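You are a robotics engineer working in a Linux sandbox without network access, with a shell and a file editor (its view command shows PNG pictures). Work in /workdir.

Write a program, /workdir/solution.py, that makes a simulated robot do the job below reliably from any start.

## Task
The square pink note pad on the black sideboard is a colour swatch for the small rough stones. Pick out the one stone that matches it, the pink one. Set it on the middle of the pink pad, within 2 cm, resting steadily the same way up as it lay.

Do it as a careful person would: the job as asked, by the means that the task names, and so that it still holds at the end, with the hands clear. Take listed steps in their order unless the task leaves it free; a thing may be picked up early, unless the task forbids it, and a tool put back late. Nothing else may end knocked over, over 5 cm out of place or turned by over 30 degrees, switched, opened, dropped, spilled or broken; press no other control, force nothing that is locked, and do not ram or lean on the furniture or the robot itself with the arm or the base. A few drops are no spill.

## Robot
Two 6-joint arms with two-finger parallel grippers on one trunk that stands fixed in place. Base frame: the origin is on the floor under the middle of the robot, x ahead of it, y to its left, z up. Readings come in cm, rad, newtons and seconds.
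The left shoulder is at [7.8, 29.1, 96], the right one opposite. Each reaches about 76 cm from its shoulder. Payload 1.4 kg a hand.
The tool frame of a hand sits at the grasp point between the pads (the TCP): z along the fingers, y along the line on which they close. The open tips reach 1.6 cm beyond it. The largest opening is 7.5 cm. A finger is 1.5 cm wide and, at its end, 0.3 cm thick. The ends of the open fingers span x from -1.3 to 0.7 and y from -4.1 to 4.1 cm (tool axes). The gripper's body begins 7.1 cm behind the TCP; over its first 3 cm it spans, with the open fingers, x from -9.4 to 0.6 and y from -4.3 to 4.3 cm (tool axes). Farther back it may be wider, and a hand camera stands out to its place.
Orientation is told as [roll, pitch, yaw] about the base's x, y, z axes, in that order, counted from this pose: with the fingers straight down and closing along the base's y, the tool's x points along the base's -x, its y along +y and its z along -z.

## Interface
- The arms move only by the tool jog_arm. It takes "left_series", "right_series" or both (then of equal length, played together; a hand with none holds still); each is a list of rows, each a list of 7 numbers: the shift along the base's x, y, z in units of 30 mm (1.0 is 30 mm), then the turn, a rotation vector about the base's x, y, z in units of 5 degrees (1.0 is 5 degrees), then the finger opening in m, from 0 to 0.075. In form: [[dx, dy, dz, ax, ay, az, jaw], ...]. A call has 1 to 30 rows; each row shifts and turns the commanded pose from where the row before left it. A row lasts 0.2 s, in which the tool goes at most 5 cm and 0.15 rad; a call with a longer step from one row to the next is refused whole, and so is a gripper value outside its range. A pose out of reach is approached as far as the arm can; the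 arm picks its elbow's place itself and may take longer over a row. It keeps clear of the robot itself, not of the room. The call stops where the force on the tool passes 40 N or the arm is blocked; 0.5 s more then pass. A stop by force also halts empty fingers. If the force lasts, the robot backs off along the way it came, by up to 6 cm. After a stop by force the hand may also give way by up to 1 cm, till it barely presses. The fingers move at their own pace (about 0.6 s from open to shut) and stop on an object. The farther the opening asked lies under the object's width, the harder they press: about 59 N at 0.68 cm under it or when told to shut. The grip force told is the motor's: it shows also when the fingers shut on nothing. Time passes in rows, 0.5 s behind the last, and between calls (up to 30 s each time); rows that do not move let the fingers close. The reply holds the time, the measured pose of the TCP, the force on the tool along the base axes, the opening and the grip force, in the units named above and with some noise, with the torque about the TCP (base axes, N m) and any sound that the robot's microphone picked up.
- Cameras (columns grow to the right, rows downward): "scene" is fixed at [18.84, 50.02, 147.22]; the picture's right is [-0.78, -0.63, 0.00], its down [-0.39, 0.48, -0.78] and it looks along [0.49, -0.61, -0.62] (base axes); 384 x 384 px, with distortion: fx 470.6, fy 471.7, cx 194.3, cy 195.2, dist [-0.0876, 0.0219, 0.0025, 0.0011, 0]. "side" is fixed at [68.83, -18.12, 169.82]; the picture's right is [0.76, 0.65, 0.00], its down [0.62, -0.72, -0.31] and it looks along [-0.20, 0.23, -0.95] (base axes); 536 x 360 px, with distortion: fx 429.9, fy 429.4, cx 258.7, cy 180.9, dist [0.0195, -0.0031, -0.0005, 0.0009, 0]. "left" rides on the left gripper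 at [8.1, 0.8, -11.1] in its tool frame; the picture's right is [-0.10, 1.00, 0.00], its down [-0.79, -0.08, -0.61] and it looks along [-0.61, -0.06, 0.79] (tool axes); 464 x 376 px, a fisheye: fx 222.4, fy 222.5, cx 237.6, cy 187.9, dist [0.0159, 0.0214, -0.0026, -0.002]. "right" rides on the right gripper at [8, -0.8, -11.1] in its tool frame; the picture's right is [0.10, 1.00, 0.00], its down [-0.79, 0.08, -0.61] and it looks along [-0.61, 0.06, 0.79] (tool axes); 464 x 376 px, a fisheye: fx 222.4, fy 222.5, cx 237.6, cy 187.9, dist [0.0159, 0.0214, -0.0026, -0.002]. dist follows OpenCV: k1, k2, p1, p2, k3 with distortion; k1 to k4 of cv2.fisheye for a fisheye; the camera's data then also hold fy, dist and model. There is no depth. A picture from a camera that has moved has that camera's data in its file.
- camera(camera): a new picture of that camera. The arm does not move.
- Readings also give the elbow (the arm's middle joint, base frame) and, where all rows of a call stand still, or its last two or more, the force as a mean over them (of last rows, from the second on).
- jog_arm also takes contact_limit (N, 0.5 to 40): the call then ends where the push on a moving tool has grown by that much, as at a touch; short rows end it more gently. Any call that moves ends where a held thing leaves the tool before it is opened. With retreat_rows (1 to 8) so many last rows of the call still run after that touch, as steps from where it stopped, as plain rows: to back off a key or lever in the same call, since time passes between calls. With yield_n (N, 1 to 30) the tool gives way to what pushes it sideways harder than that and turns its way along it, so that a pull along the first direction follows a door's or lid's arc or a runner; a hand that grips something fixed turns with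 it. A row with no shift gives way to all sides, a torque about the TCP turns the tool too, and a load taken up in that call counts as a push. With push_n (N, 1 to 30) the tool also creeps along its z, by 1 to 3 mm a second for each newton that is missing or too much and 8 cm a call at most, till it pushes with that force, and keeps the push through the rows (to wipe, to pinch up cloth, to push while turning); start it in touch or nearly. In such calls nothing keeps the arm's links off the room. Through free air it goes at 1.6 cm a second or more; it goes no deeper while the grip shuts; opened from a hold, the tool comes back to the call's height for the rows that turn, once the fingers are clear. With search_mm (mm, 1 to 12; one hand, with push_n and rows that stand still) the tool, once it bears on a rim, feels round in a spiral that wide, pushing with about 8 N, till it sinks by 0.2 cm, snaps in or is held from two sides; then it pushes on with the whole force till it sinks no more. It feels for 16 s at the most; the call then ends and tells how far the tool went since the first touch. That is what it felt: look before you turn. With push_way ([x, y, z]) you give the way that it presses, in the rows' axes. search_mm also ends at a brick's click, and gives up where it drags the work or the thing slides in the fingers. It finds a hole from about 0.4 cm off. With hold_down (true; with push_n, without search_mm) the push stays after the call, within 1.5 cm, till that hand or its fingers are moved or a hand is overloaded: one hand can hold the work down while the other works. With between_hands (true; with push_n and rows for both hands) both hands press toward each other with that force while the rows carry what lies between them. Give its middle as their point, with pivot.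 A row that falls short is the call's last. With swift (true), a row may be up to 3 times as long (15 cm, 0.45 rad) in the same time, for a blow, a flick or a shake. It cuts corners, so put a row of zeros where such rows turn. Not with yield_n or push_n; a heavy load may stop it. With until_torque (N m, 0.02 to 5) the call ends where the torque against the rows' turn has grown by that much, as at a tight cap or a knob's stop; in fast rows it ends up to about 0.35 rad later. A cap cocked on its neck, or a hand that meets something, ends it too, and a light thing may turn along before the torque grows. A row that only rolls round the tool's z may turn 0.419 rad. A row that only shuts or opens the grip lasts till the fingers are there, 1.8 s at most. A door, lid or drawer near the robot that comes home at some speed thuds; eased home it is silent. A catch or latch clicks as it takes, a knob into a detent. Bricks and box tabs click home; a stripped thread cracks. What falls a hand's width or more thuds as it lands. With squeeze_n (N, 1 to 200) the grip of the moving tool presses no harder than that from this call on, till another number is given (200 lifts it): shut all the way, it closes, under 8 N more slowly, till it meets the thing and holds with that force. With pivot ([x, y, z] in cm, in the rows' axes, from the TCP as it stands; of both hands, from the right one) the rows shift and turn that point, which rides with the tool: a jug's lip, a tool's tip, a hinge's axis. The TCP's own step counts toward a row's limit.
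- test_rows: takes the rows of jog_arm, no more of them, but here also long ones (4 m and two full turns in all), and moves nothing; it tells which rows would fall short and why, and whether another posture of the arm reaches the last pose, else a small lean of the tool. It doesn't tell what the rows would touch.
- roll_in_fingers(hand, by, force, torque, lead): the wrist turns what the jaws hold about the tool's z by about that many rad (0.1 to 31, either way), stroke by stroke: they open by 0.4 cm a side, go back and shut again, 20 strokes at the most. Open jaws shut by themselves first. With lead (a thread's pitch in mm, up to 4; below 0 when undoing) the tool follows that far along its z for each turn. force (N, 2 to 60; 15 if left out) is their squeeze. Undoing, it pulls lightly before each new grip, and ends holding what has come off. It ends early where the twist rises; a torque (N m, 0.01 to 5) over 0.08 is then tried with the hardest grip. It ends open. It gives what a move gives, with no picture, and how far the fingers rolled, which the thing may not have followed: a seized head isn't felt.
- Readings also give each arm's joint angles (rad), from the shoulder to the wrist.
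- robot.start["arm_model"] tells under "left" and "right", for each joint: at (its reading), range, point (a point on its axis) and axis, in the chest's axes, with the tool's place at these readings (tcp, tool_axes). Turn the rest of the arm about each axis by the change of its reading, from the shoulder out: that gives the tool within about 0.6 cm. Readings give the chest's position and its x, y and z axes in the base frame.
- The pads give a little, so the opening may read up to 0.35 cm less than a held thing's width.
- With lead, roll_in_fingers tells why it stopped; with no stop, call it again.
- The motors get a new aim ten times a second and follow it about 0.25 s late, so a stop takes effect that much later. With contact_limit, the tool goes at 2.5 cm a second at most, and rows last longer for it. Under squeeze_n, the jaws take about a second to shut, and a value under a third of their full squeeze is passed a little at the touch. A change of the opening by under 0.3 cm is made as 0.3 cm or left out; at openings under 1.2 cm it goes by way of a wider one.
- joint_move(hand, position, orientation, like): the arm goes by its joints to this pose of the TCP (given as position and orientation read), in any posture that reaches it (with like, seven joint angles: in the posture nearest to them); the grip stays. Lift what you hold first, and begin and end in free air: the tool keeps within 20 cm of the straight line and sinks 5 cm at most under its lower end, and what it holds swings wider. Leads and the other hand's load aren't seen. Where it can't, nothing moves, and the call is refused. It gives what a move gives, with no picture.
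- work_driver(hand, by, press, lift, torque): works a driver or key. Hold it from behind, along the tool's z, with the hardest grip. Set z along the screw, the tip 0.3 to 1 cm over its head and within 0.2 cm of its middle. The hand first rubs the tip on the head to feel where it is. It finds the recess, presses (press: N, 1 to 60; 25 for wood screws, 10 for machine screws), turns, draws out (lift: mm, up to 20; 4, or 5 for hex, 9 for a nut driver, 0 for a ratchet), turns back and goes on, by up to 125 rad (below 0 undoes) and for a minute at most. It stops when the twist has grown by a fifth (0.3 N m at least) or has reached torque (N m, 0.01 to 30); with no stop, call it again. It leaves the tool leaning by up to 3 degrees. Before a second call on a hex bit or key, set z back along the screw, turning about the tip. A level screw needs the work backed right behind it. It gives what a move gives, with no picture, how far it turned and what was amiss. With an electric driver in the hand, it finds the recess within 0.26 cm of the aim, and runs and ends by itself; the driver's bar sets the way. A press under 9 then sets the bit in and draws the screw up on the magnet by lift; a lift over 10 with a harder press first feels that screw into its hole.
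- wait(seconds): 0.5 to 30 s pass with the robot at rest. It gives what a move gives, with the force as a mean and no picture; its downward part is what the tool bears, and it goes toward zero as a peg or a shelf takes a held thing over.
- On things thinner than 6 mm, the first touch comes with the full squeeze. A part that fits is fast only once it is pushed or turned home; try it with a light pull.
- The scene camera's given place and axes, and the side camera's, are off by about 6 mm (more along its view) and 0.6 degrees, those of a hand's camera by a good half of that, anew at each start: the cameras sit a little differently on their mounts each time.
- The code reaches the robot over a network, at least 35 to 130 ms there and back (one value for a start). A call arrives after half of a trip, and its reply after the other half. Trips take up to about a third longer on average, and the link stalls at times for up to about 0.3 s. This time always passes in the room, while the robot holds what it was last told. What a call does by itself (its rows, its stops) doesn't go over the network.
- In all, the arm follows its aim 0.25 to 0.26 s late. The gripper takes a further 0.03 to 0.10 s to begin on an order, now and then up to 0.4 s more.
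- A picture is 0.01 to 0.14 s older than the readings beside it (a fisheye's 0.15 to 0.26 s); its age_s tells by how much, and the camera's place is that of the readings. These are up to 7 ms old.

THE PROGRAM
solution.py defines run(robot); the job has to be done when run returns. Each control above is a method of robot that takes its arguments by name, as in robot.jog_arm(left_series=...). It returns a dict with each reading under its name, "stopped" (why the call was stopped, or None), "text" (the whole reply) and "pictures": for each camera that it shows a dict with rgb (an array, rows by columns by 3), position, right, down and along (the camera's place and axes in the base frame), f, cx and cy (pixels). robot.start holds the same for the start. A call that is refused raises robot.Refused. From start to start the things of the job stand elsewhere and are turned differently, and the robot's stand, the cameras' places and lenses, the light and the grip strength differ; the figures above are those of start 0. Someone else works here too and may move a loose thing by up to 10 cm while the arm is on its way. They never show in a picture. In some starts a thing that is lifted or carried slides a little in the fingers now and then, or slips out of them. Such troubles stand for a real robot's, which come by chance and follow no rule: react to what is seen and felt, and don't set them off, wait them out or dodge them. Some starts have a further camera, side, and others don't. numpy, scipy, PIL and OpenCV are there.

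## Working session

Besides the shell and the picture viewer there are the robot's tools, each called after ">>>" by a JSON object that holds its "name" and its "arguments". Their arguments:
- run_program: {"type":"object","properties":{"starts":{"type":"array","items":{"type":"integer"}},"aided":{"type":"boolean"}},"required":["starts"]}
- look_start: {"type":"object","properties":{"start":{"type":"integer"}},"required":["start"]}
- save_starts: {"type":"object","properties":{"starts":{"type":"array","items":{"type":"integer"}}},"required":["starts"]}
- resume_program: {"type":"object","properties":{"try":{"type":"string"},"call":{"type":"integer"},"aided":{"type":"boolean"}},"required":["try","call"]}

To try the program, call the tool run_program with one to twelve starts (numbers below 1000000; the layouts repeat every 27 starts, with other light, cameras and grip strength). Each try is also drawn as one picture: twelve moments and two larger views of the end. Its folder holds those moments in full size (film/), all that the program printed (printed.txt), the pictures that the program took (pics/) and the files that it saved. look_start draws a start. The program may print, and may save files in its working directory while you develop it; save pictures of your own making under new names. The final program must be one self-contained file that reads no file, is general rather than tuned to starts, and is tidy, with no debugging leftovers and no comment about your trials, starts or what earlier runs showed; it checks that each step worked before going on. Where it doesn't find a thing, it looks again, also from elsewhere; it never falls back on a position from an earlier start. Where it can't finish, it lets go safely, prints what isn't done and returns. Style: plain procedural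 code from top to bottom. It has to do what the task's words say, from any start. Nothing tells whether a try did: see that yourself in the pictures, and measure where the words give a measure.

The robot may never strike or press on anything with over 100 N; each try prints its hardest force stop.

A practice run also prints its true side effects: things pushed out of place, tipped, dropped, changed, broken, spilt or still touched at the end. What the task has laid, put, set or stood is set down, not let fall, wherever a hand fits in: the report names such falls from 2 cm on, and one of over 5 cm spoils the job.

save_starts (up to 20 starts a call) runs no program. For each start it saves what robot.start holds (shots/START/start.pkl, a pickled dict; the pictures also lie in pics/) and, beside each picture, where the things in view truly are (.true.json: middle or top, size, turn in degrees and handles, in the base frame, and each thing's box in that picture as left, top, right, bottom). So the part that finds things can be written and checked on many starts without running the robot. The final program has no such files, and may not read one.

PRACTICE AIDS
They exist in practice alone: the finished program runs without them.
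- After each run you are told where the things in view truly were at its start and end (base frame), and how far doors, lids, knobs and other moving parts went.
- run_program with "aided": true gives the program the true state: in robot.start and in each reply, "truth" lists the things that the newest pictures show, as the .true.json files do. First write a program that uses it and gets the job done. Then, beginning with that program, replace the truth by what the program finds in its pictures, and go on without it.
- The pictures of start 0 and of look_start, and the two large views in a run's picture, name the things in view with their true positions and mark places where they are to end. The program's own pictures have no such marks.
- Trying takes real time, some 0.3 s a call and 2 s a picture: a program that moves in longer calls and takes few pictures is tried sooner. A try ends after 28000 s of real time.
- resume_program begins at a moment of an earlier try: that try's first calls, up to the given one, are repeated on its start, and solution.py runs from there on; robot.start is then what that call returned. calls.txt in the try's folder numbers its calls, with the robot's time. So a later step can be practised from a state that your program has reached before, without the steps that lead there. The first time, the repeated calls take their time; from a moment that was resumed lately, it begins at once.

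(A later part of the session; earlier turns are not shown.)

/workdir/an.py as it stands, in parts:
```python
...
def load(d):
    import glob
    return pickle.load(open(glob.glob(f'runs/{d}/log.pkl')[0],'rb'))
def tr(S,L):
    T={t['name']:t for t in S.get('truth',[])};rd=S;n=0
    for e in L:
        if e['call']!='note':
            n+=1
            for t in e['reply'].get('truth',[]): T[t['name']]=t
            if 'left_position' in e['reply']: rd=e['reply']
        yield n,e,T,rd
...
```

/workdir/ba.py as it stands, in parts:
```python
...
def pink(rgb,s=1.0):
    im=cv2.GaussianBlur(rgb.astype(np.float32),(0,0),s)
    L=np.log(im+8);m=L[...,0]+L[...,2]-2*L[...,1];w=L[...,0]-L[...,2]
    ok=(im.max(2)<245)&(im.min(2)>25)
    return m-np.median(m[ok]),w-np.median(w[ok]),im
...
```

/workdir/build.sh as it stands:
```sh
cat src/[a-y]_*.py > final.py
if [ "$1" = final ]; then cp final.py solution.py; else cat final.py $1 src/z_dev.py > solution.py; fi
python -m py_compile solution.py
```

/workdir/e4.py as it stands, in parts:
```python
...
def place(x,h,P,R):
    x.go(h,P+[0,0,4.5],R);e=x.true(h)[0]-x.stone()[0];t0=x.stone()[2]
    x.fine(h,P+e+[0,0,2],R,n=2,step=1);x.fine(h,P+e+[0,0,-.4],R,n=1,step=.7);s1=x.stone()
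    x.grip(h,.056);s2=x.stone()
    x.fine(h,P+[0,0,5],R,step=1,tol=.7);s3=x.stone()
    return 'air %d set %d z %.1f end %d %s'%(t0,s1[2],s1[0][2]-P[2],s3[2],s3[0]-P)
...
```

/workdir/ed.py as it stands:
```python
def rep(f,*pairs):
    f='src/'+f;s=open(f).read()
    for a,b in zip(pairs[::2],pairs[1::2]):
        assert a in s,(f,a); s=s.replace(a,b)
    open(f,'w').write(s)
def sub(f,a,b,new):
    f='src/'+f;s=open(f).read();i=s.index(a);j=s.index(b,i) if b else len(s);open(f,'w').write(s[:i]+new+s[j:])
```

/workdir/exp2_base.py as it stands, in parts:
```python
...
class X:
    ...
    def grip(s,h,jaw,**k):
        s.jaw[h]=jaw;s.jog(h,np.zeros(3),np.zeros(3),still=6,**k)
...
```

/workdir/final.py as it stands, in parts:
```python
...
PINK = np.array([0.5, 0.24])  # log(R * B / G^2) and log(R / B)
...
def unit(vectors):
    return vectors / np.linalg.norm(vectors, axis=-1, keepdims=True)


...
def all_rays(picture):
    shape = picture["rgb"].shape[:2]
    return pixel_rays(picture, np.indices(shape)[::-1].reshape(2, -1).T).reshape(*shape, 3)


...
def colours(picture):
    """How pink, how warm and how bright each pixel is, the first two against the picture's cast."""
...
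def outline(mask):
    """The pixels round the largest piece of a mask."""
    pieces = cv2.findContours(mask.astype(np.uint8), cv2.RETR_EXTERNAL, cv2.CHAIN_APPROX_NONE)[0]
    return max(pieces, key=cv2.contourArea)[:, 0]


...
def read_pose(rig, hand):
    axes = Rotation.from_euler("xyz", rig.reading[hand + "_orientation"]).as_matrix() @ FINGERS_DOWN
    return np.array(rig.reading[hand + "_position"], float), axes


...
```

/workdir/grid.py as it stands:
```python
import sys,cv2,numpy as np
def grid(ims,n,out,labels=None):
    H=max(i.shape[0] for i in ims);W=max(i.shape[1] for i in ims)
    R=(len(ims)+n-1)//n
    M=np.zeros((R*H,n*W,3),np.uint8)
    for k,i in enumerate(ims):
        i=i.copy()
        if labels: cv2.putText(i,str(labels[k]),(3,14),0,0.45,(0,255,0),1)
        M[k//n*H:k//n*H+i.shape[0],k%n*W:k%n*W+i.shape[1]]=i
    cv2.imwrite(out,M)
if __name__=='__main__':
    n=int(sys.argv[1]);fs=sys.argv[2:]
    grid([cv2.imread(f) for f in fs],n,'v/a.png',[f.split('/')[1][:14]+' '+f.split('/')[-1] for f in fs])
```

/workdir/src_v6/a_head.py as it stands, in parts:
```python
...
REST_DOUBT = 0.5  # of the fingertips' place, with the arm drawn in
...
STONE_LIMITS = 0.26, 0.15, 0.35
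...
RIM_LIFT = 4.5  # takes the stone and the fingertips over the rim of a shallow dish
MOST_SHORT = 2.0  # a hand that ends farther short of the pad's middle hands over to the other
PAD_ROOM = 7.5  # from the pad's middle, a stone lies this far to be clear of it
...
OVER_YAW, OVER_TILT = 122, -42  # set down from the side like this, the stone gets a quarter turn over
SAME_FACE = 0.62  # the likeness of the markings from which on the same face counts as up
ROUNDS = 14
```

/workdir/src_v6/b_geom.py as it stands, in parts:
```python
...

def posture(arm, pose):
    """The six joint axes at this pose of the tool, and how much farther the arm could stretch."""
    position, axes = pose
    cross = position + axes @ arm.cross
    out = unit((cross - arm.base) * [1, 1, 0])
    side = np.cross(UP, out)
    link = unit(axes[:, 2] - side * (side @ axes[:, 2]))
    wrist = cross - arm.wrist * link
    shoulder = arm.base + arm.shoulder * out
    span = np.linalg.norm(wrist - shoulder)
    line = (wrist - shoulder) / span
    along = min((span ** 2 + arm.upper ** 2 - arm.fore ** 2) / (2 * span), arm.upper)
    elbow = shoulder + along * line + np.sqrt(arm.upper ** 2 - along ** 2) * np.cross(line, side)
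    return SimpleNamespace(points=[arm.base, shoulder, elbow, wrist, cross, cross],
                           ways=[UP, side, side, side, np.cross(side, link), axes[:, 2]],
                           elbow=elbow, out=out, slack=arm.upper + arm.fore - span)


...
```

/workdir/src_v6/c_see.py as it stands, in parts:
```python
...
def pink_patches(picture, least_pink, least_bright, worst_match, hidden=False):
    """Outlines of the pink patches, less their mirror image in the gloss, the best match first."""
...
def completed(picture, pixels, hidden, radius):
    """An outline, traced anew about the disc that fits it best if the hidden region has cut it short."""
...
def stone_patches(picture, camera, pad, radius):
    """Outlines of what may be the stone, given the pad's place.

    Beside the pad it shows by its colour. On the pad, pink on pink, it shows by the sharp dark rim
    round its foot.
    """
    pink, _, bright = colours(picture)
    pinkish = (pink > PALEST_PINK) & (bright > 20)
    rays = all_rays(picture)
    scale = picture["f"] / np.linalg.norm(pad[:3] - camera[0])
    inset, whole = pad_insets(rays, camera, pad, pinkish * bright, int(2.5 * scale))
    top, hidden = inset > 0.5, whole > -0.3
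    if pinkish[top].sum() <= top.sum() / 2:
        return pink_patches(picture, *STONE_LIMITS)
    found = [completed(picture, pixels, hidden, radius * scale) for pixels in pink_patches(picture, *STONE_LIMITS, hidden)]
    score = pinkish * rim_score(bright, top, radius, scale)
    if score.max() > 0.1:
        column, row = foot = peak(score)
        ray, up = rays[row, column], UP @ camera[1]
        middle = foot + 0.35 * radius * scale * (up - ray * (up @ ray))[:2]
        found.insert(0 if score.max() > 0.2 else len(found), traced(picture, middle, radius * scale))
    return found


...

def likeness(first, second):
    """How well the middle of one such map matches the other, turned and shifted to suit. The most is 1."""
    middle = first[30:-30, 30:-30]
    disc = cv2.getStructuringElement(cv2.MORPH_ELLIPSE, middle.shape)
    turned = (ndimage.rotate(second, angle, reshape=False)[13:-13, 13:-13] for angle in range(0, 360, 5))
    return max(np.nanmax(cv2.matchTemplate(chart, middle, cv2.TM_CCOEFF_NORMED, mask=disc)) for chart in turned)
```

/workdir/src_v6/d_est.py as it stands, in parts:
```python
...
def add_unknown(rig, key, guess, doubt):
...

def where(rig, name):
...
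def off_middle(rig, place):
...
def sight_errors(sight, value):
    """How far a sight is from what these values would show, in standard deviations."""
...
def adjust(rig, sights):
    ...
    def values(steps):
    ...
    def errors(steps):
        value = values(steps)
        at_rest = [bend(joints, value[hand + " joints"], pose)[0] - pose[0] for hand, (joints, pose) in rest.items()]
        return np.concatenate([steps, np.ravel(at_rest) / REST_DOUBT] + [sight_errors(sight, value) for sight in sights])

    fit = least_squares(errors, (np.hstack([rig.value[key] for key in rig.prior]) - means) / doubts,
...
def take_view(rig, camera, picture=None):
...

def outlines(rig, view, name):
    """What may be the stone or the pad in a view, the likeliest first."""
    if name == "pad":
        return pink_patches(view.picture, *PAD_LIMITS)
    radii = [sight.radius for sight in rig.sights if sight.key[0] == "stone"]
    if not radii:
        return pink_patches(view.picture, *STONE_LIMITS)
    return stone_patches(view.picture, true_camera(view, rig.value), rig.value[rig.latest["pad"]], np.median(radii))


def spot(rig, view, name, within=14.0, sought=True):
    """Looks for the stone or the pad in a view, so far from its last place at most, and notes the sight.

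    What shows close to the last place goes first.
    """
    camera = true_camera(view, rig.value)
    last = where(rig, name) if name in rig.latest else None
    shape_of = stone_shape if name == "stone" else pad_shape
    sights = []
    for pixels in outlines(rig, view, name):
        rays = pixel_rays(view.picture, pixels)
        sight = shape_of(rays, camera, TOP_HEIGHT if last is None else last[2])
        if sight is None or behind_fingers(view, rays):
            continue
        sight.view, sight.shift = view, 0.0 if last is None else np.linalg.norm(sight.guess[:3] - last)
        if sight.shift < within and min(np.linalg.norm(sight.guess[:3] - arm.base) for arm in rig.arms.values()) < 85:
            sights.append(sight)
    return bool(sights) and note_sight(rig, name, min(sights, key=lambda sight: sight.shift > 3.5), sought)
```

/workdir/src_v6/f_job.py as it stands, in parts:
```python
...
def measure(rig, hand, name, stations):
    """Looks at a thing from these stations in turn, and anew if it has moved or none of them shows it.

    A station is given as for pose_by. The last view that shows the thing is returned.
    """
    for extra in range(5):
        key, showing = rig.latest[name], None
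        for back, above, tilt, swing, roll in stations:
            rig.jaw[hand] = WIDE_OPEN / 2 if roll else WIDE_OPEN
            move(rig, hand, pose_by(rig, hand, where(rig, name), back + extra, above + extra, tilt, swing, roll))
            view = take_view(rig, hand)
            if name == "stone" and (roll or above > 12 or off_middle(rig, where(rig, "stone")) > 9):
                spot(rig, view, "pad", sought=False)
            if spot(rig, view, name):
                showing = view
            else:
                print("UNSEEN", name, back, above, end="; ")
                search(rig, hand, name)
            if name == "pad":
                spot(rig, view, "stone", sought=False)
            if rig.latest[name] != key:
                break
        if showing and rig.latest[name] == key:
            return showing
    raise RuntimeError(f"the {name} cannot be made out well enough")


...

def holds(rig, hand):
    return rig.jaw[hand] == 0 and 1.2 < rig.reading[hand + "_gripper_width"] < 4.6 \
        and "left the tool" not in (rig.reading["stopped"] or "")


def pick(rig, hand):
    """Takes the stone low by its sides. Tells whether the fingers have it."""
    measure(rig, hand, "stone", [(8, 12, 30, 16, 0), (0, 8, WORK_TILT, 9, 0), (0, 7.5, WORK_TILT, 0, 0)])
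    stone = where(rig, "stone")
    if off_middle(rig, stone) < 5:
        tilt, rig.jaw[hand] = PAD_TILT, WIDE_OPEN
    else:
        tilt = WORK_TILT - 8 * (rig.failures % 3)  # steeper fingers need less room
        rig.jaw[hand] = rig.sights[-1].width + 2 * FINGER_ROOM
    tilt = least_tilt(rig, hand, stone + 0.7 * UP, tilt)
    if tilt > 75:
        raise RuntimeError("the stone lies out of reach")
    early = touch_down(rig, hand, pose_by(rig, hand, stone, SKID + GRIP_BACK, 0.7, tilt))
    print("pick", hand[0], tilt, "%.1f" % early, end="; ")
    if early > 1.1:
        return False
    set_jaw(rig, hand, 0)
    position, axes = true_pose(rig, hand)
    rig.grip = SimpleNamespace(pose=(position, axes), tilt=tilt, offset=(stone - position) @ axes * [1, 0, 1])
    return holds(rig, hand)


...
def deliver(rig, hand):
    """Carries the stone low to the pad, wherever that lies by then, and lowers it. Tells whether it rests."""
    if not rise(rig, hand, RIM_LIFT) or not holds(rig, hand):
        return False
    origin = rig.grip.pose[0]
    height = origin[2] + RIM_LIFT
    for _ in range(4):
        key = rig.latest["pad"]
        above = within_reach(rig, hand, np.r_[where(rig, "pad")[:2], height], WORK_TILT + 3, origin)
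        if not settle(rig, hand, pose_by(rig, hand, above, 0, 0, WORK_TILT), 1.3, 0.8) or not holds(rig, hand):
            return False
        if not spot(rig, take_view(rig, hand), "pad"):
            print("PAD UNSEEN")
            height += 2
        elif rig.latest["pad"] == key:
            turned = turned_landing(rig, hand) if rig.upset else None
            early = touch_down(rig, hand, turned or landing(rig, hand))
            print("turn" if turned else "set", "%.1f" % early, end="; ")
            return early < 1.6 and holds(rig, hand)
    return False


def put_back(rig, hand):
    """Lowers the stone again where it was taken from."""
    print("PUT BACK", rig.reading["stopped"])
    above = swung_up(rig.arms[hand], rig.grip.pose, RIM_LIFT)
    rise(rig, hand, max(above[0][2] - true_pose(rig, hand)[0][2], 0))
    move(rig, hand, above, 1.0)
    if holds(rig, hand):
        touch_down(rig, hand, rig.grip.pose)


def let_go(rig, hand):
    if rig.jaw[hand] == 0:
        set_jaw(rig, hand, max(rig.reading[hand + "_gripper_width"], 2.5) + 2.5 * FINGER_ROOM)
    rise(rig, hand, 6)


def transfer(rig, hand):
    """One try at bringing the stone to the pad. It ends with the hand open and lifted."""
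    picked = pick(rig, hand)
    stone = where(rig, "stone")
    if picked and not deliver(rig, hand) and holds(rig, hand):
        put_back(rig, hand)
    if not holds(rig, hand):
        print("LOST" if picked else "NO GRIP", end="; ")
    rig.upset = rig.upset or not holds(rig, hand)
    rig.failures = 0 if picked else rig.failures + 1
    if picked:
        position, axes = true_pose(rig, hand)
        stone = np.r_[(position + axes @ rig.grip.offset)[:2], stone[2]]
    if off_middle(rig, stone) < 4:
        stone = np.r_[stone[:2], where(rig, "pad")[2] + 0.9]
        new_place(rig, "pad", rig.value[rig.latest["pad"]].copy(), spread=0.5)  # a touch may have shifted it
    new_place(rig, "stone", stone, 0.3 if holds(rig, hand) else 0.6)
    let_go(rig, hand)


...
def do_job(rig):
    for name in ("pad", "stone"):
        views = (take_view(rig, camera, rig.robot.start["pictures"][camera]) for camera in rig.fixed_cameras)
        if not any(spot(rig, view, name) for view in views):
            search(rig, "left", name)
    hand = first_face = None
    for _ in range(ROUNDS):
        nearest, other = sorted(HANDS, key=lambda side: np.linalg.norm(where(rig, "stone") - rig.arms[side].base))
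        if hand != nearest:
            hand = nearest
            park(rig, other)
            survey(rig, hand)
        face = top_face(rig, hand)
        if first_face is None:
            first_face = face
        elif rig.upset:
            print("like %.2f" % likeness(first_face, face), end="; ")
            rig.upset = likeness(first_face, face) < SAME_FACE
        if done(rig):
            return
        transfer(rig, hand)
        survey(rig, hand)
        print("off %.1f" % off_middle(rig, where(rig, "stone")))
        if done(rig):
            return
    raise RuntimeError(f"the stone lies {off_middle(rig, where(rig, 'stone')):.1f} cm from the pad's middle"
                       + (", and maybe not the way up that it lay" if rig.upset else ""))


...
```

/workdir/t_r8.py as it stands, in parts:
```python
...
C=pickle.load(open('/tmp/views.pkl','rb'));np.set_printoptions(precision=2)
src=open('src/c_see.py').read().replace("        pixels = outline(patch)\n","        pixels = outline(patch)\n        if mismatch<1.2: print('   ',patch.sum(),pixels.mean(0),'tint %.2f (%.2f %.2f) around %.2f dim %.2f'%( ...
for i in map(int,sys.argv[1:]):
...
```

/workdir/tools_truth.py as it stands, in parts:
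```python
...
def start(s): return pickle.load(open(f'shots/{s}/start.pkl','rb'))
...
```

```bash
cd /workdir && export OMP_NUM_THREADS=1 OPENBLAS_NUM_THREADS=1; python - <<'EOF'
from ed import *
sub('c_see.py','def likeness',None,'''def likeness(first, second):
    """How well the middle of one such map matches the other, turned, scaled and shifted to suit. The most is 1."""
    middle = first[30:-30, 30:-30]
    disc = cv2.getStructuringElement(cv2.MORPH_ELLIPSE, middle.shape)
    warps = (cv2.getRotationMatrix2D((45, 45), angle, zoom)
             for angle in range(0, 360, 5) for zoom in np.geomspace(0.82, 1.22, 5))
    charts = (cv2.warpAffine(second, warp, second.shape, flags=cv2.INTER_CUBIC)[13:-13, 13:-13] for warp in warps)
    return max(np.nanmax(cv2.matchTemplate(chart, middle, cv2.TM_CCOEFF_NORMED, mask=disc)) for chart in charts)

''')
rep('c_see.py','''    found = [completed(picture, pixels, hidden, radius * scale) for pixels in pink_patches(picture, *STONE_LIMITS, hidden)]
''','''    found = [completed(picture, pixels, hidden, radius * scale)
             for pixels in pink_patches(picture, *STONE_LIMITS, hidden)]
''')
rep('a_head.py','SAME_FACE = 0.62','SAME_FACE = 0.67','MOST_SHORT = 2.0','MOST_GIVE = 0.2  # a grip whose width changes by more has let the stone turn in it\nMOST_SHORT = 2.0')
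rep('d_est.py','''        if sight.shift < within and min(np.linalg.norm(sight.guess[:3] - arm.base) for arm in rig.arms.values()) < 85:
''','''        if sight.shift < within and any(before_arm(arm, sight.guess[:3]) for arm in rig.arms.values()):
''','''        return np.concatenate([steps, np.ravel(at_rest) / REST_DOUBT] + [sight_errors(sight, value) for sight in sights])
''','''        return np.concatenate([steps, np.ravel(at_rest) / REST_DOUBT, *(sight_errors(sight, value) for sight in sights)])
''')
rep('d_est.py','''        return np.concatenate([steps, np.ravel(at_rest) / REST_DOUBT, *(sight_errors(sight, value) for sight in sights)])
''','''        seen = [sight_errors(sight, value) for sight in sights]
        return np.concatenate([steps, np.ravel(at_rest) / REST_DOUBT, *seen])
''')
rep('b_geom.py','def posture','''def before_arm(arm, place):
    """Whether a place lies ahead of an arm and roughly within its reach."""
    return place[0] > arm.base[0] + 15 and np.linalg.norm(place - arm.base) < 85


def posture''')
rep('f_job.py','''                print("UNSEEN", name, back, above, end="; ")
''','','''    print("pick", hand[0], tilt, "%.1f" % early, end="; ")
    if early > 1.1:
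        return False
''','''    if early > 1.1:
        return False
''','''            print("PAD UNSEEN")
''','','''            print("turn" if turned else "set", "%.1f" % early, end="; ")
''','','''    print("PUT BACK", rig.reading["stopped"])
''','','''    if not holds(rig, hand):
        print("LOST" if picked else "NO GRIP", end="; ")
''','','''            print("like %.2f" % likeness(first_face, face), end="; ")
''','','''        print("off %.1f" % off_middle(rig, where(rig, "stone")))
''','',
'''    rig.grip = SimpleNamespace(pose=(position, axes), tilt=tilt, offset=(stone - position) @ axes * [1, 0, 1])
''','''    rig.grip = SimpleNamespace(pose=(position, axes), tilt=tilt, width=jaw_width(rig, hand),
                               offset=(stone - position) @ axes * [1, 0, 1])
''','''def holds(rig, hand):
    return rig.jaw[hand] == 0 and 1.2 < rig.reading[hand + "_gripper_width"] < 4.6 \\
        and "left the tool" not in (rig.reading["stopped"] or "")
''','''def jaw_width(rig, hand):
    return rig.reading[hand + "_gripper_width"]


def holds(rig, hand):
    slipped = "left the tool" in (rig.reading["stopped"] or "")
    return rig.jaw[hand] == 0 and 1.2 < jaw_width(rig, hand) < 4.6 and not slipped
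''','max(rig.reading[hand + "_gripper_width"], 2.5)','max(jaw_width(rig, hand), 2.5)',
'''    rig.upset = rig.upset or not holds(rig, hand)
''','''    if not holds(rig, hand) or abs(jaw_width(rig, hand) - rig.grip.width) > MOST_GIVE:
        rig.upset = True  # another face may now be up
''')
EOF
sh build.sh final; cat -n solution.py | sed -n 1,60p; awk 'length>120{print FILENAME": "FNR": "length}' solution.py; grep -n "print(" solution.py; sed -n '/^def search/,$p' solution.py
```

```text
     1	"""Takes the pink stone out of its dish and sets it on the middle of the pink note pad.
     2	
     3	Lengths are in cm, headings and tilts in degrees. A pose is a pair (position, axes) with the
     4	tool's axes as columns. A tilt counts from the fingers pointing straight down.
     5	"""
     6	from types import SimpleNamespace
     7	
     8	import cv2
     9	import numpy as np
    10	from scipy import ndimage
    11	from scipy.interpolate import griddata
    12	from scipy.optimize import least_squares
    13	from scipy.spatial.transform import Rotation
    14	
    15	HANDS = ("left", "right")
    16	UP = np.array([0.0, 0.0, 1.0])
    17	FINGERS_DOWN = np.diag([-1.0, 1.0, -1.0])
    18	
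    19	# How far the readings may be from the truth (one standard deviation).
    20	JOINT_DOUBT = np.radians([1.0, 3.0, 4.0, 4.0, 3.0, 3.0])
    21	REST_DOUBT = 0.5  # of the fingertips' place, with the arm drawn in
    22	PLAY_DOUBT = np.radians(0.15)  # of the first joint, anew at each stop
    23	MOUNT_DOUBT = np.r_[np.radians([0.35] * 3), 0.35, 0.35, 0.6]
    24	TOP_HEIGHT, TOP_DOUBT = 84.0, 8.0  # of a sideboard, before it has been measured
    25	
    26	PINK = np.array([0.5, 0.24])  # log(R * B / G^2) and log(R / B)
    27	PALEST_PINK = 0.18
    28	# The least pinkness and the least share of its own brightness within a patch, and its worst mismatch.
    29	PAD_LIMITS = PALEST_PINK, 0.5, 0.8
    30	STONE_LIMITS = 0.26, 0.15, 0.35
    31	
    32	SHOULDER = np.eye(6)[1]  # picks out the joint that lowers the arm
    33	SHOULDER_LEAD = np.radians(0.85)  # how far friction makes it trail its command
    34	SKID = 0.3  # how far the fingertips slide outwards while they feel for a surface
    35	ELBOW_SLACK = 0.5  # how much of the arm's full stretch is left unused
    36	
    37	WORK_TILT = 50  # any flatter, and the hand's camera hangs lower than the fingertips
    38	PAD_TILT = 58  # flatter fingers hold more surely; at the pad, the camera hangs clear of the sideboard
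    39	MOST_TIP = 13  # the stone may be set down tipped by this much and still settles as it lay
    40	GRIP_BACK = 0.65  # slanting fingers cross the stone's middle this far beyond the grasp point
    41	WIDE_OPEN = 6.0
    42	FINGER_ROOM = 0.6  # on each side of the stone; wider fingers would land on its neighbours
    43	SQUEEZE = 12  # N
    44	RIM_LIFT = 4.5  # takes the stone and the fingertips over the rim of a shallow dish
    45	MOST_GIVE = 0.2  # a grip whose width changes by more has let the stone turn in it
    46	MOST_SHORT = 2.0  # a hand that ends farther short of the pad's middle hands over to the other
    47	PAD_ROOM = 7.5  # from the pad's middle, a stone lies this far to be clear of it
    48	NEAR_ENOUGH = 1.4  # to the pad's middle: 2 cm are asked, less the error of measuring
    49	OVER_YAW, OVER_TILT = 122, -42  # set down from the side like this, the stone gets a quarter turn over
    50	SAME_FACE = 0.67  # the likeness of the markings from which on the same face counts as up
    51	ROUNDS = 14
    52	
    53	# ---------------------------------------------------------------- geometry
    54	
    55	def unit(vectors):
    56	    return vectors / np.linalg.norm(vectors, axis=-1, keepdims=True)
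    57	
    58	
    59	def turn(vector):
    60	    return cv2.Rodrigues(np.asarray(vector, float))[0]
844:        print("Not done:", trouble)
def search(rig, hand, name):
    """Looks for a thing anywhere: round about with the hand's camera, then with the fixed ones."""
    base = rig.arms[hand].base
    for heading in np.array([35, 15, 55, -5]) * -np.sign(base[1]):
        move(rig, hand, (base + 36 * level(heading) + 9 * UP, tool_axes(heading, 45)))
        view = take_view(rig, hand)
        if name == "stone":
            spot(rig, view, "pad", sought=False)
        if spot(rig, view, name, np.inf):
            return
    park(rig, hand)
    if not any(spot(rig, take_view(rig, camera), name, np.inf) for camera in rig.fixed_cameras):
        raise RuntimeError(f"the {name} is not to be seen")


def measure(rig, hand, name, stations):
    """Looks at a thing from these stations in turn, and anew if it has moved or none of them shows it.

    A station is given as for pose_by. The last view that shows the thing is returned.
    """
    for extra in range(5):
        key, showing = rig.latest[name], None
        for back, above, tilt, swing, roll in stations:
            rig.jaw[hand] = WIDE_OPEN / 2 if roll else WIDE_OPEN
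            move(rig, hand, pose_by(rig, hand, where(rig, name), back + extra, above + extra, tilt, swing, roll))
            view = take_view(rig, hand)
            if name == "stone" and (roll or above > 12 or off_middle(rig, where(rig, "stone")) > 9):
                spot(rig, view, "pad", sought=False)
            if spot(rig, view, name):
                showing = view
            else:
                search(rig, hand, name)
            if name == "pad":
                spot(rig, view, "stone", sought=False)
            if rig.latest[name] != key:
                break
        if showing and rig.latest[name] == key:
            return showing
    raise RuntimeError(f"the {name} cannot be made out well enough")


def survey(rig, hand):
    """Measures the stone and the pad from high up. A stone at the pad's edge would spoil its outline."""
    measure(rig, hand, "stone", [(15, 17, 30, 0, 0)])
    if not 2.5 < off_middle(rig, where(rig, "stone")) < 9:
        measure(rig, hand, "pad", [(9, 14, 36, 0, 0)])


def top_face(rig, hand):
    """Rolls the wrist to bring its camera right over the stone, and maps the face that lies up."""
    view = measure(rig, hand, "stone", [(-2, 7, 40, 8, 105)])
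    return markings(view.picture, true_camera(view, rig.value), where(rig, "stone"))


def jaw_width(rig, hand):
    return rig.reading[hand + "_gripper_width"]


def holds(rig, hand):
    slipped = "left the tool" in (rig.reading["stopped"] or "")
    return rig.jaw[hand] == 0 and 1.2 < jaw_width(rig, hand) < 4.6 and not slipped


def pick(rig, hand):
    """Takes the stone low by its sides. Tells whether the fingers have it."""
    measure(rig, hand, "stone", [(8, 12, 30, 16, 0), (0, 8, WORK_TILT, 9, 0), (0, 7.5, WORK_TILT, 0, 0)])
    stone = where(rig, "stone")
    if off_middle(rig, stone) < 5:
        tilt, rig.jaw[hand] = PAD_TILT, WIDE_OPEN
    else:
        tilt = WORK_TILT - 8 * (rig.failures % 3)  # steeper fingers need less room
        rig.jaw[hand] = rig.sights[-1].width + 2 * FINGER_ROOM
    tilt = least_tilt(rig, hand, stone + 0.7 * UP, tilt)
    if tilt > 75:
        raise RuntimeError("the stone lies out of reach")
    early = touch_down(rig, hand, pose_by(rig, hand, stone, SKID + GRIP_BACK, 0.7, tilt))
    if early > 1.1:
        return False
    set_jaw(rig, hand, 0)
    position, axes = true_pose(rig, hand)
    rig.grip = SimpleNamespace(pose=(position, axes), tilt=tilt, width=jaw_width(rig, hand),
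                               offset=(stone - position) @ axes * [1, 0, 1])
    return holds(rig, hand)


def turned_landing(rig, hand):
    """The tool's pose that sets the stone on the pad a quarter turn over, if this hand reaches it."""
    pad, arm = where(rig, "pad"), rig.arms[hand]
    heading = heading_to(rig, hand, pad)
    axes = tool_axes(heading - OVER_YAW * np.sign(arm.base[1]), OVER_TILT)
    place = pad + 2.1 * UP - axes @ rig.grip.offset
    short = max(0, ELBOW_SLACK - posture(arm, as_read(rig, hand, (place, axes))).slack)
    return (place - short * level(heading), axes) if short < MOST_SHORT else None


def landing(rig, hand):
    """The tool's pose that sets the stone on the pad's middle.

    If this hand cannot get near enough, the stone goes beside the pad, for the other hand to take on.
    """
    pad, grip = where(rig, "pad"), rig.grip
    heading = heading_to(rig, hand, pad)
    aim = pad + 1.7 * UP - tool_axes(heading, grip.tilt) @ grip.offset * [1, 1, 0] - SKID * level(heading)
    place = within_reach(rig, hand, aim, grip.tilt + MOST_TIP, rig.arms[hand].base)
    if np.linalg.norm(place - aim) > MOST_SHORT:
        beside = aim - UP + PAD_ROOM * unit((grip.pose[0] - aim) * [1, 1, 0])
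        place = within_reach(rig, hand, beside, grip.tilt + 3, grip.pose[0])
    return pose_by(rig, hand, place, 0, 0, grip.tilt)


def deliver(rig, hand):
    """Carries the stone low to the pad, wherever that lies by then, and lowers it. Tells whether it rests."""
    if not rise(rig, hand, RIM_LIFT) or not holds(rig, hand):
        return False
    origin = rig.grip.pose[0]
    height = origin[2] + RIM_LIFT
    for _ in range(4):
        key = rig.latest["pad"]
        above = within_reach(rig, hand, np.r_[where(rig, "pad")[:2], height], WORK_TILT + 3, origin)
        if not settle(rig, hand, pose_by(rig, hand, above, 0, 0, WORK_TILT), 1.3, 0.8) or not holds(rig, hand):
            return False
        if not spot(rig, take_view(rig, hand), "pad"):
            height += 2
        elif rig.latest["pad"] == key:
            turned = turned_landing(rig, hand) if rig.upset else None
            early = touch_down(rig, hand, turned or landing(rig, hand))
            return early < 1.6 and holds(rig, hand)
    return False


def put_back(rig, hand):
    """Lowers the stone again where it was taken from."""
    above = swung_up(rig.arms[hand], rig.grip.pose, RIM_LIFT)
    rise(rig, hand, max(above[0][2] - true_pose(rig, hand)[0][2], 0))
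    move(rig, hand, above, 1.0)
    if holds(rig, hand):
        touch_down(rig, hand, rig.grip.pose)


def let_go(rig, hand):
    if rig.jaw[hand] == 0:
        set_jaw(rig, hand, max(jaw_width(rig, hand), 2.5) + 2.5 * FINGER_ROOM)
    rise(rig, hand, 6)


def transfer(rig, hand):
    """One try at bringing the stone to the pad. It ends with the hand open and lifted."""
    picked = pick(rig, hand)
    stone = where(rig, "stone")
    if picked and not deliver(rig, hand) and holds(rig, hand):
        put_back(rig, hand)
    if not holds(rig, hand) or abs(jaw_width(rig, hand) - rig.grip.width) > MOST_GIVE:
        rig.upset = True  # another face may now be up
    rig.failures = 0 if picked else rig.failures + 1
    if picked:
        position, axes = true_pose(rig, hand)
        stone = np.r_[(position + axes @ rig.grip.offset)[:2], stone[2]]
    if off_middle(rig, stone) < 4:
        stone = np.r_[stone[:2], where(rig, "pad")[2] + 0.9]
        new_place(rig, "pad", rig.value[rig.latest["pad"]].copy(), spread=0.5)  # a touch may have shifted it
    new_place(rig, "stone", stone, 0.3 if holds(rig, hand) else 0.6)
    let_go(rig, hand)


def done(rig):
    return not rig.upset and off_middle(rig, where(rig, "stone")) < NEAR_ENOUGH


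def do_job(rig):
    for name in ("pad", "stone"):
        views = (take_view(rig, camera, rig.robot.start["pictures"][camera]) for camera in rig.fixed_cameras)
        if not any(spot(rig, view, name) for view in views):
            search(rig, "left", name)
    hand = first_face = None
    for _ in range(ROUNDS):
        nearest, other = sorted(HANDS, key=lambda side: np.linalg.norm(where(rig, "stone") - rig.arms[side].base))
        if hand != nearest:
            hand = nearest
            park(rig, other)
            survey(rig, hand)
        face = top_face(rig, hand)
        if first_face is None:
            first_face = face
        elif rig.upset:
            rig.upset = likeness(first_face, face) < SAME_FACE
        if done(rig):
            return
        transfer(rig, hand)
        survey(rig, hand)
        if done(rig):
            return
    raise RuntimeError(f"the stone lies {off_middle(rig, where(rig, 'stone')):.1f} cm from the pad's middle"
                       + (", and maybe not the way up that it lay" if rig.upset else ""))


def run(robot):
    rig = new_rig(robot)
    try:
        do_job(rig)
    except (RuntimeError, robot.Refused) as trouble:
        print("Not done:", trouble)
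    for hand in HANDS:
        if holds(rig, hand):
            put_back(rig, hand)
            let_go(rig, hand)
        park(rig, hand)
```

```bash
cd /workdir && export OMP_NUM_THREADS=1 OPENBLAS_NUM_THREADS=1; cat > t_held.py <<'EOF'
from an import *
from grid import grid
import glob
np.set_printoptions(precision=2);V=[];ims=[];lab=[]
for f in sorted(glob.glob('runs/02[5-9]*')):
    d=f[5:];S,L=load(d)
    for n,e,T,rd in tr(S,L):
        if e['call']=='camera' and 'deliver' in e['stack']:
            h=e['args']['camera'];p=e['reply']['pictures'][h];rig=SimpleNamespace(reading=rd);pos,ax=read_pose(rig,h)
            cp,ca=np.array(p['position']),np.array([p['right'],p['down'],p['along']]).T
            w=pos+ax@[.3,0,.6]-cp;near=all_rays(p)@(unit(w)@ca)>np.cos(1.0/np.linalg.norm(w));pink,warm,br=colours(p)
            V.append((np.percentile(pink[near],25),np.median(pink[near]),np.percentile(pink[near],75),np.median(br[near])))
            im=(255*(p['rgb']/255.)**.6).astype(np.uint8);o=outline(near);im[o[:,1],o[:,0]]=(0,255,0);c=o.mean(0).astype(int)
            ims.append(im[c[1]-60:c[1]+60,c[0]-60:c[0]+60,::-1].copy());lab.append('%.2f'%V[-1][1])
V=np.array(V);print(len(V));print(np.percentile(V,[0,2,10,50,90],axis=0).T);o=np.argsort(V[:,1]);o=list(o[:12])+list(o[12::len(o)//12])[:12]
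grid([ims[i] for i in o],12,'v/a.png',[lab[i] for i in o])
EOF
python t_held.py
```

```text
125
[[-0.39 -0.24  0.30  0.47  0.56]
 [ 0.03  0.45  0.50  0.56  0.63]
 [ 0.53  0.54  0.56  0.60  0.68]
 [26.73 32.33 43.60 64.44 89.75]]
```

View /workdir/v/a.png

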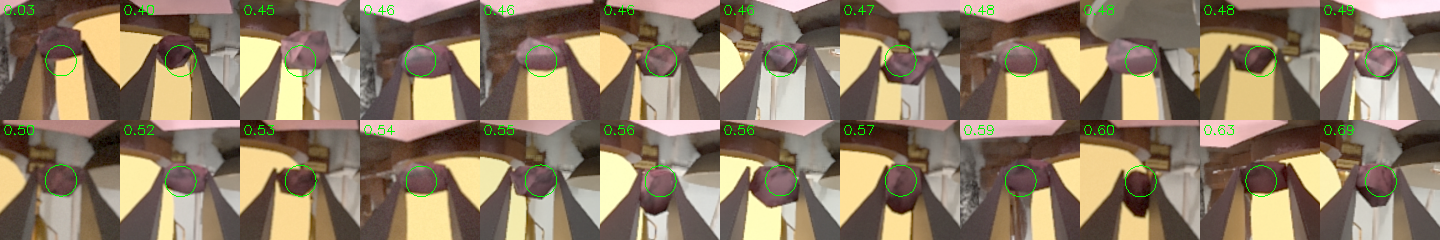

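```bash
cd /workdir && export OMP_NUM_THREADS=1 OPENBLAS_NUM_THREADS=1; python - <<'EOF'
from ed import *
rep('d_est.py','def outlines','''def pink_in_fingers(view):
    """Whether what shows between the fingertips is pink."""
    (position, axes), (tool, tool_frame) = view.pose, view.tool
    way = (tool + tool_frame @ [0.3, 0, 0.6] - position) @ axes
    between = all_rays(view.picture) @ unit(way) > np.cos(1.0 / np.linalg.norm(way))
    return np.percentile(colours(view.picture)[0][between], 75) > STONE_LIMITS[0]


def outlines''')
rep('f_job.py','''        if not spot(rig, take_view(rig, hand), "pad"):
''','''        view = take_view(rig, hand)
        if not pink_in_fingers(view):
            return False
        if not spot(rig, view, "pad"):
''','''    except (RuntimeError, robot.Refused) as trouble:
        print("Not done:", trouble)
''','''    except Exception as trouble:  # whatever it is, the hands still have to let go and draw back
        print("Not done: the pink stone is not set on the pad as asked;", trouble)
''')
s=open('src/z_dev.py').read()
s=s.replace('def run(robot):','''def _say(fn, fmt):
    g = globals()[fn]
    def f(*a, **k):
        r = g(*a, **k); t = fmt(r, *a, **k)
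        if t: print(t, end='; ')
        return r
    globals()[fn] = f
_say('touch_down', lambda r, rig, hand, pose: '%s down %.1f' % (hand[0], r))
_say('pick', lambda r, rig, hand: '' if r else 'NO GRIP')
_say('deliver', lambda r, rig, hand: '' if r else 'UNDELIVERED ' + ('held' if holds(rig, hand) else 'LOST'))
_say('turned_landing', lambda r, rig, hand: 'turn' if r else 'no turn')
_say('likeness', lambda r, a, b: 'like %.2f' % r)
_say('search', lambda r, rig, hand, name: 'SEARCHED ' + name)
_say('pink_in_fingers', lambda r, view: '' if r else 'NOT PINK')
_say('survey', lambda r, rig, hand: '%s off %.1f\\n' % (hand[0], off_middle(rig, where(rig, 'stone'))))
def run(robot):''');open('src/z_dev.py','w').write(s)
EOF
cat > x_move.py <<'EOF'

# practice only: acts as if a thing had been moved just after the last look, by moving the belief instead
CASES = {(66.4, 11.1): 0}
_td = touch_down
ONCE = [True]
def _case(rig):
    return int(abs(rig.robot.start['left_position'][0]) * 100) % 6
_pick, _landing = pick, landing
def _shift(rig, name, by):
    v = rig.value[rig.latest[name]].copy(); v[:2] += by
    rig.latest[name] = (name, len(rig.prior)); add_unknown(rig, rig.latest[name], v, [.2, .2, .2, .02, .1][:len(v)]); print('FAKE', name, by, end='; ')
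_measure = measure
def measure(rig, hand, name, stations):
    r = _measure(rig, hand, name, stations)
    if ONCE[0] and len(stations) == 3 and _case(rig) < 2:
        ONCE[0] = False; _shift(rig, 'stone', [(-1.7, -5.0), (-1.5, 2.5)][_case(rig)])
    return r
def landing(rig, hand):
    if ONCE[0]:
        ONCE[0] = False; _shift(rig, 'pad', [(0, 3.2), (0, 4.6), (1, 6.5), (-1.5, -4.5)][_case(rig) - 2])
    return _landing(rig, hand)
EOF
sh build.sh x_move.py; python - <<'EOF'
import pickle
print({s:int(abs(pickle.load(open(f'shots/{s}/start.pkl','rb'))['left_position'][0])*100)%6 for s in range(71,95)})
EOF
```

```text
{71: 3, 72: 1, 73: 2, 74: 3, 75: 0, 76: 3, 77: 3, 78: 2, 79: 2, 80: 2, 81: 1, 82: 0, 83: 4, 84: 2, 85: 4, 86: 5, 87: 4, 88: 1, 89: 5, 90: 4, 91: 4, 92: 5, 93: 2, 94: 0}
```

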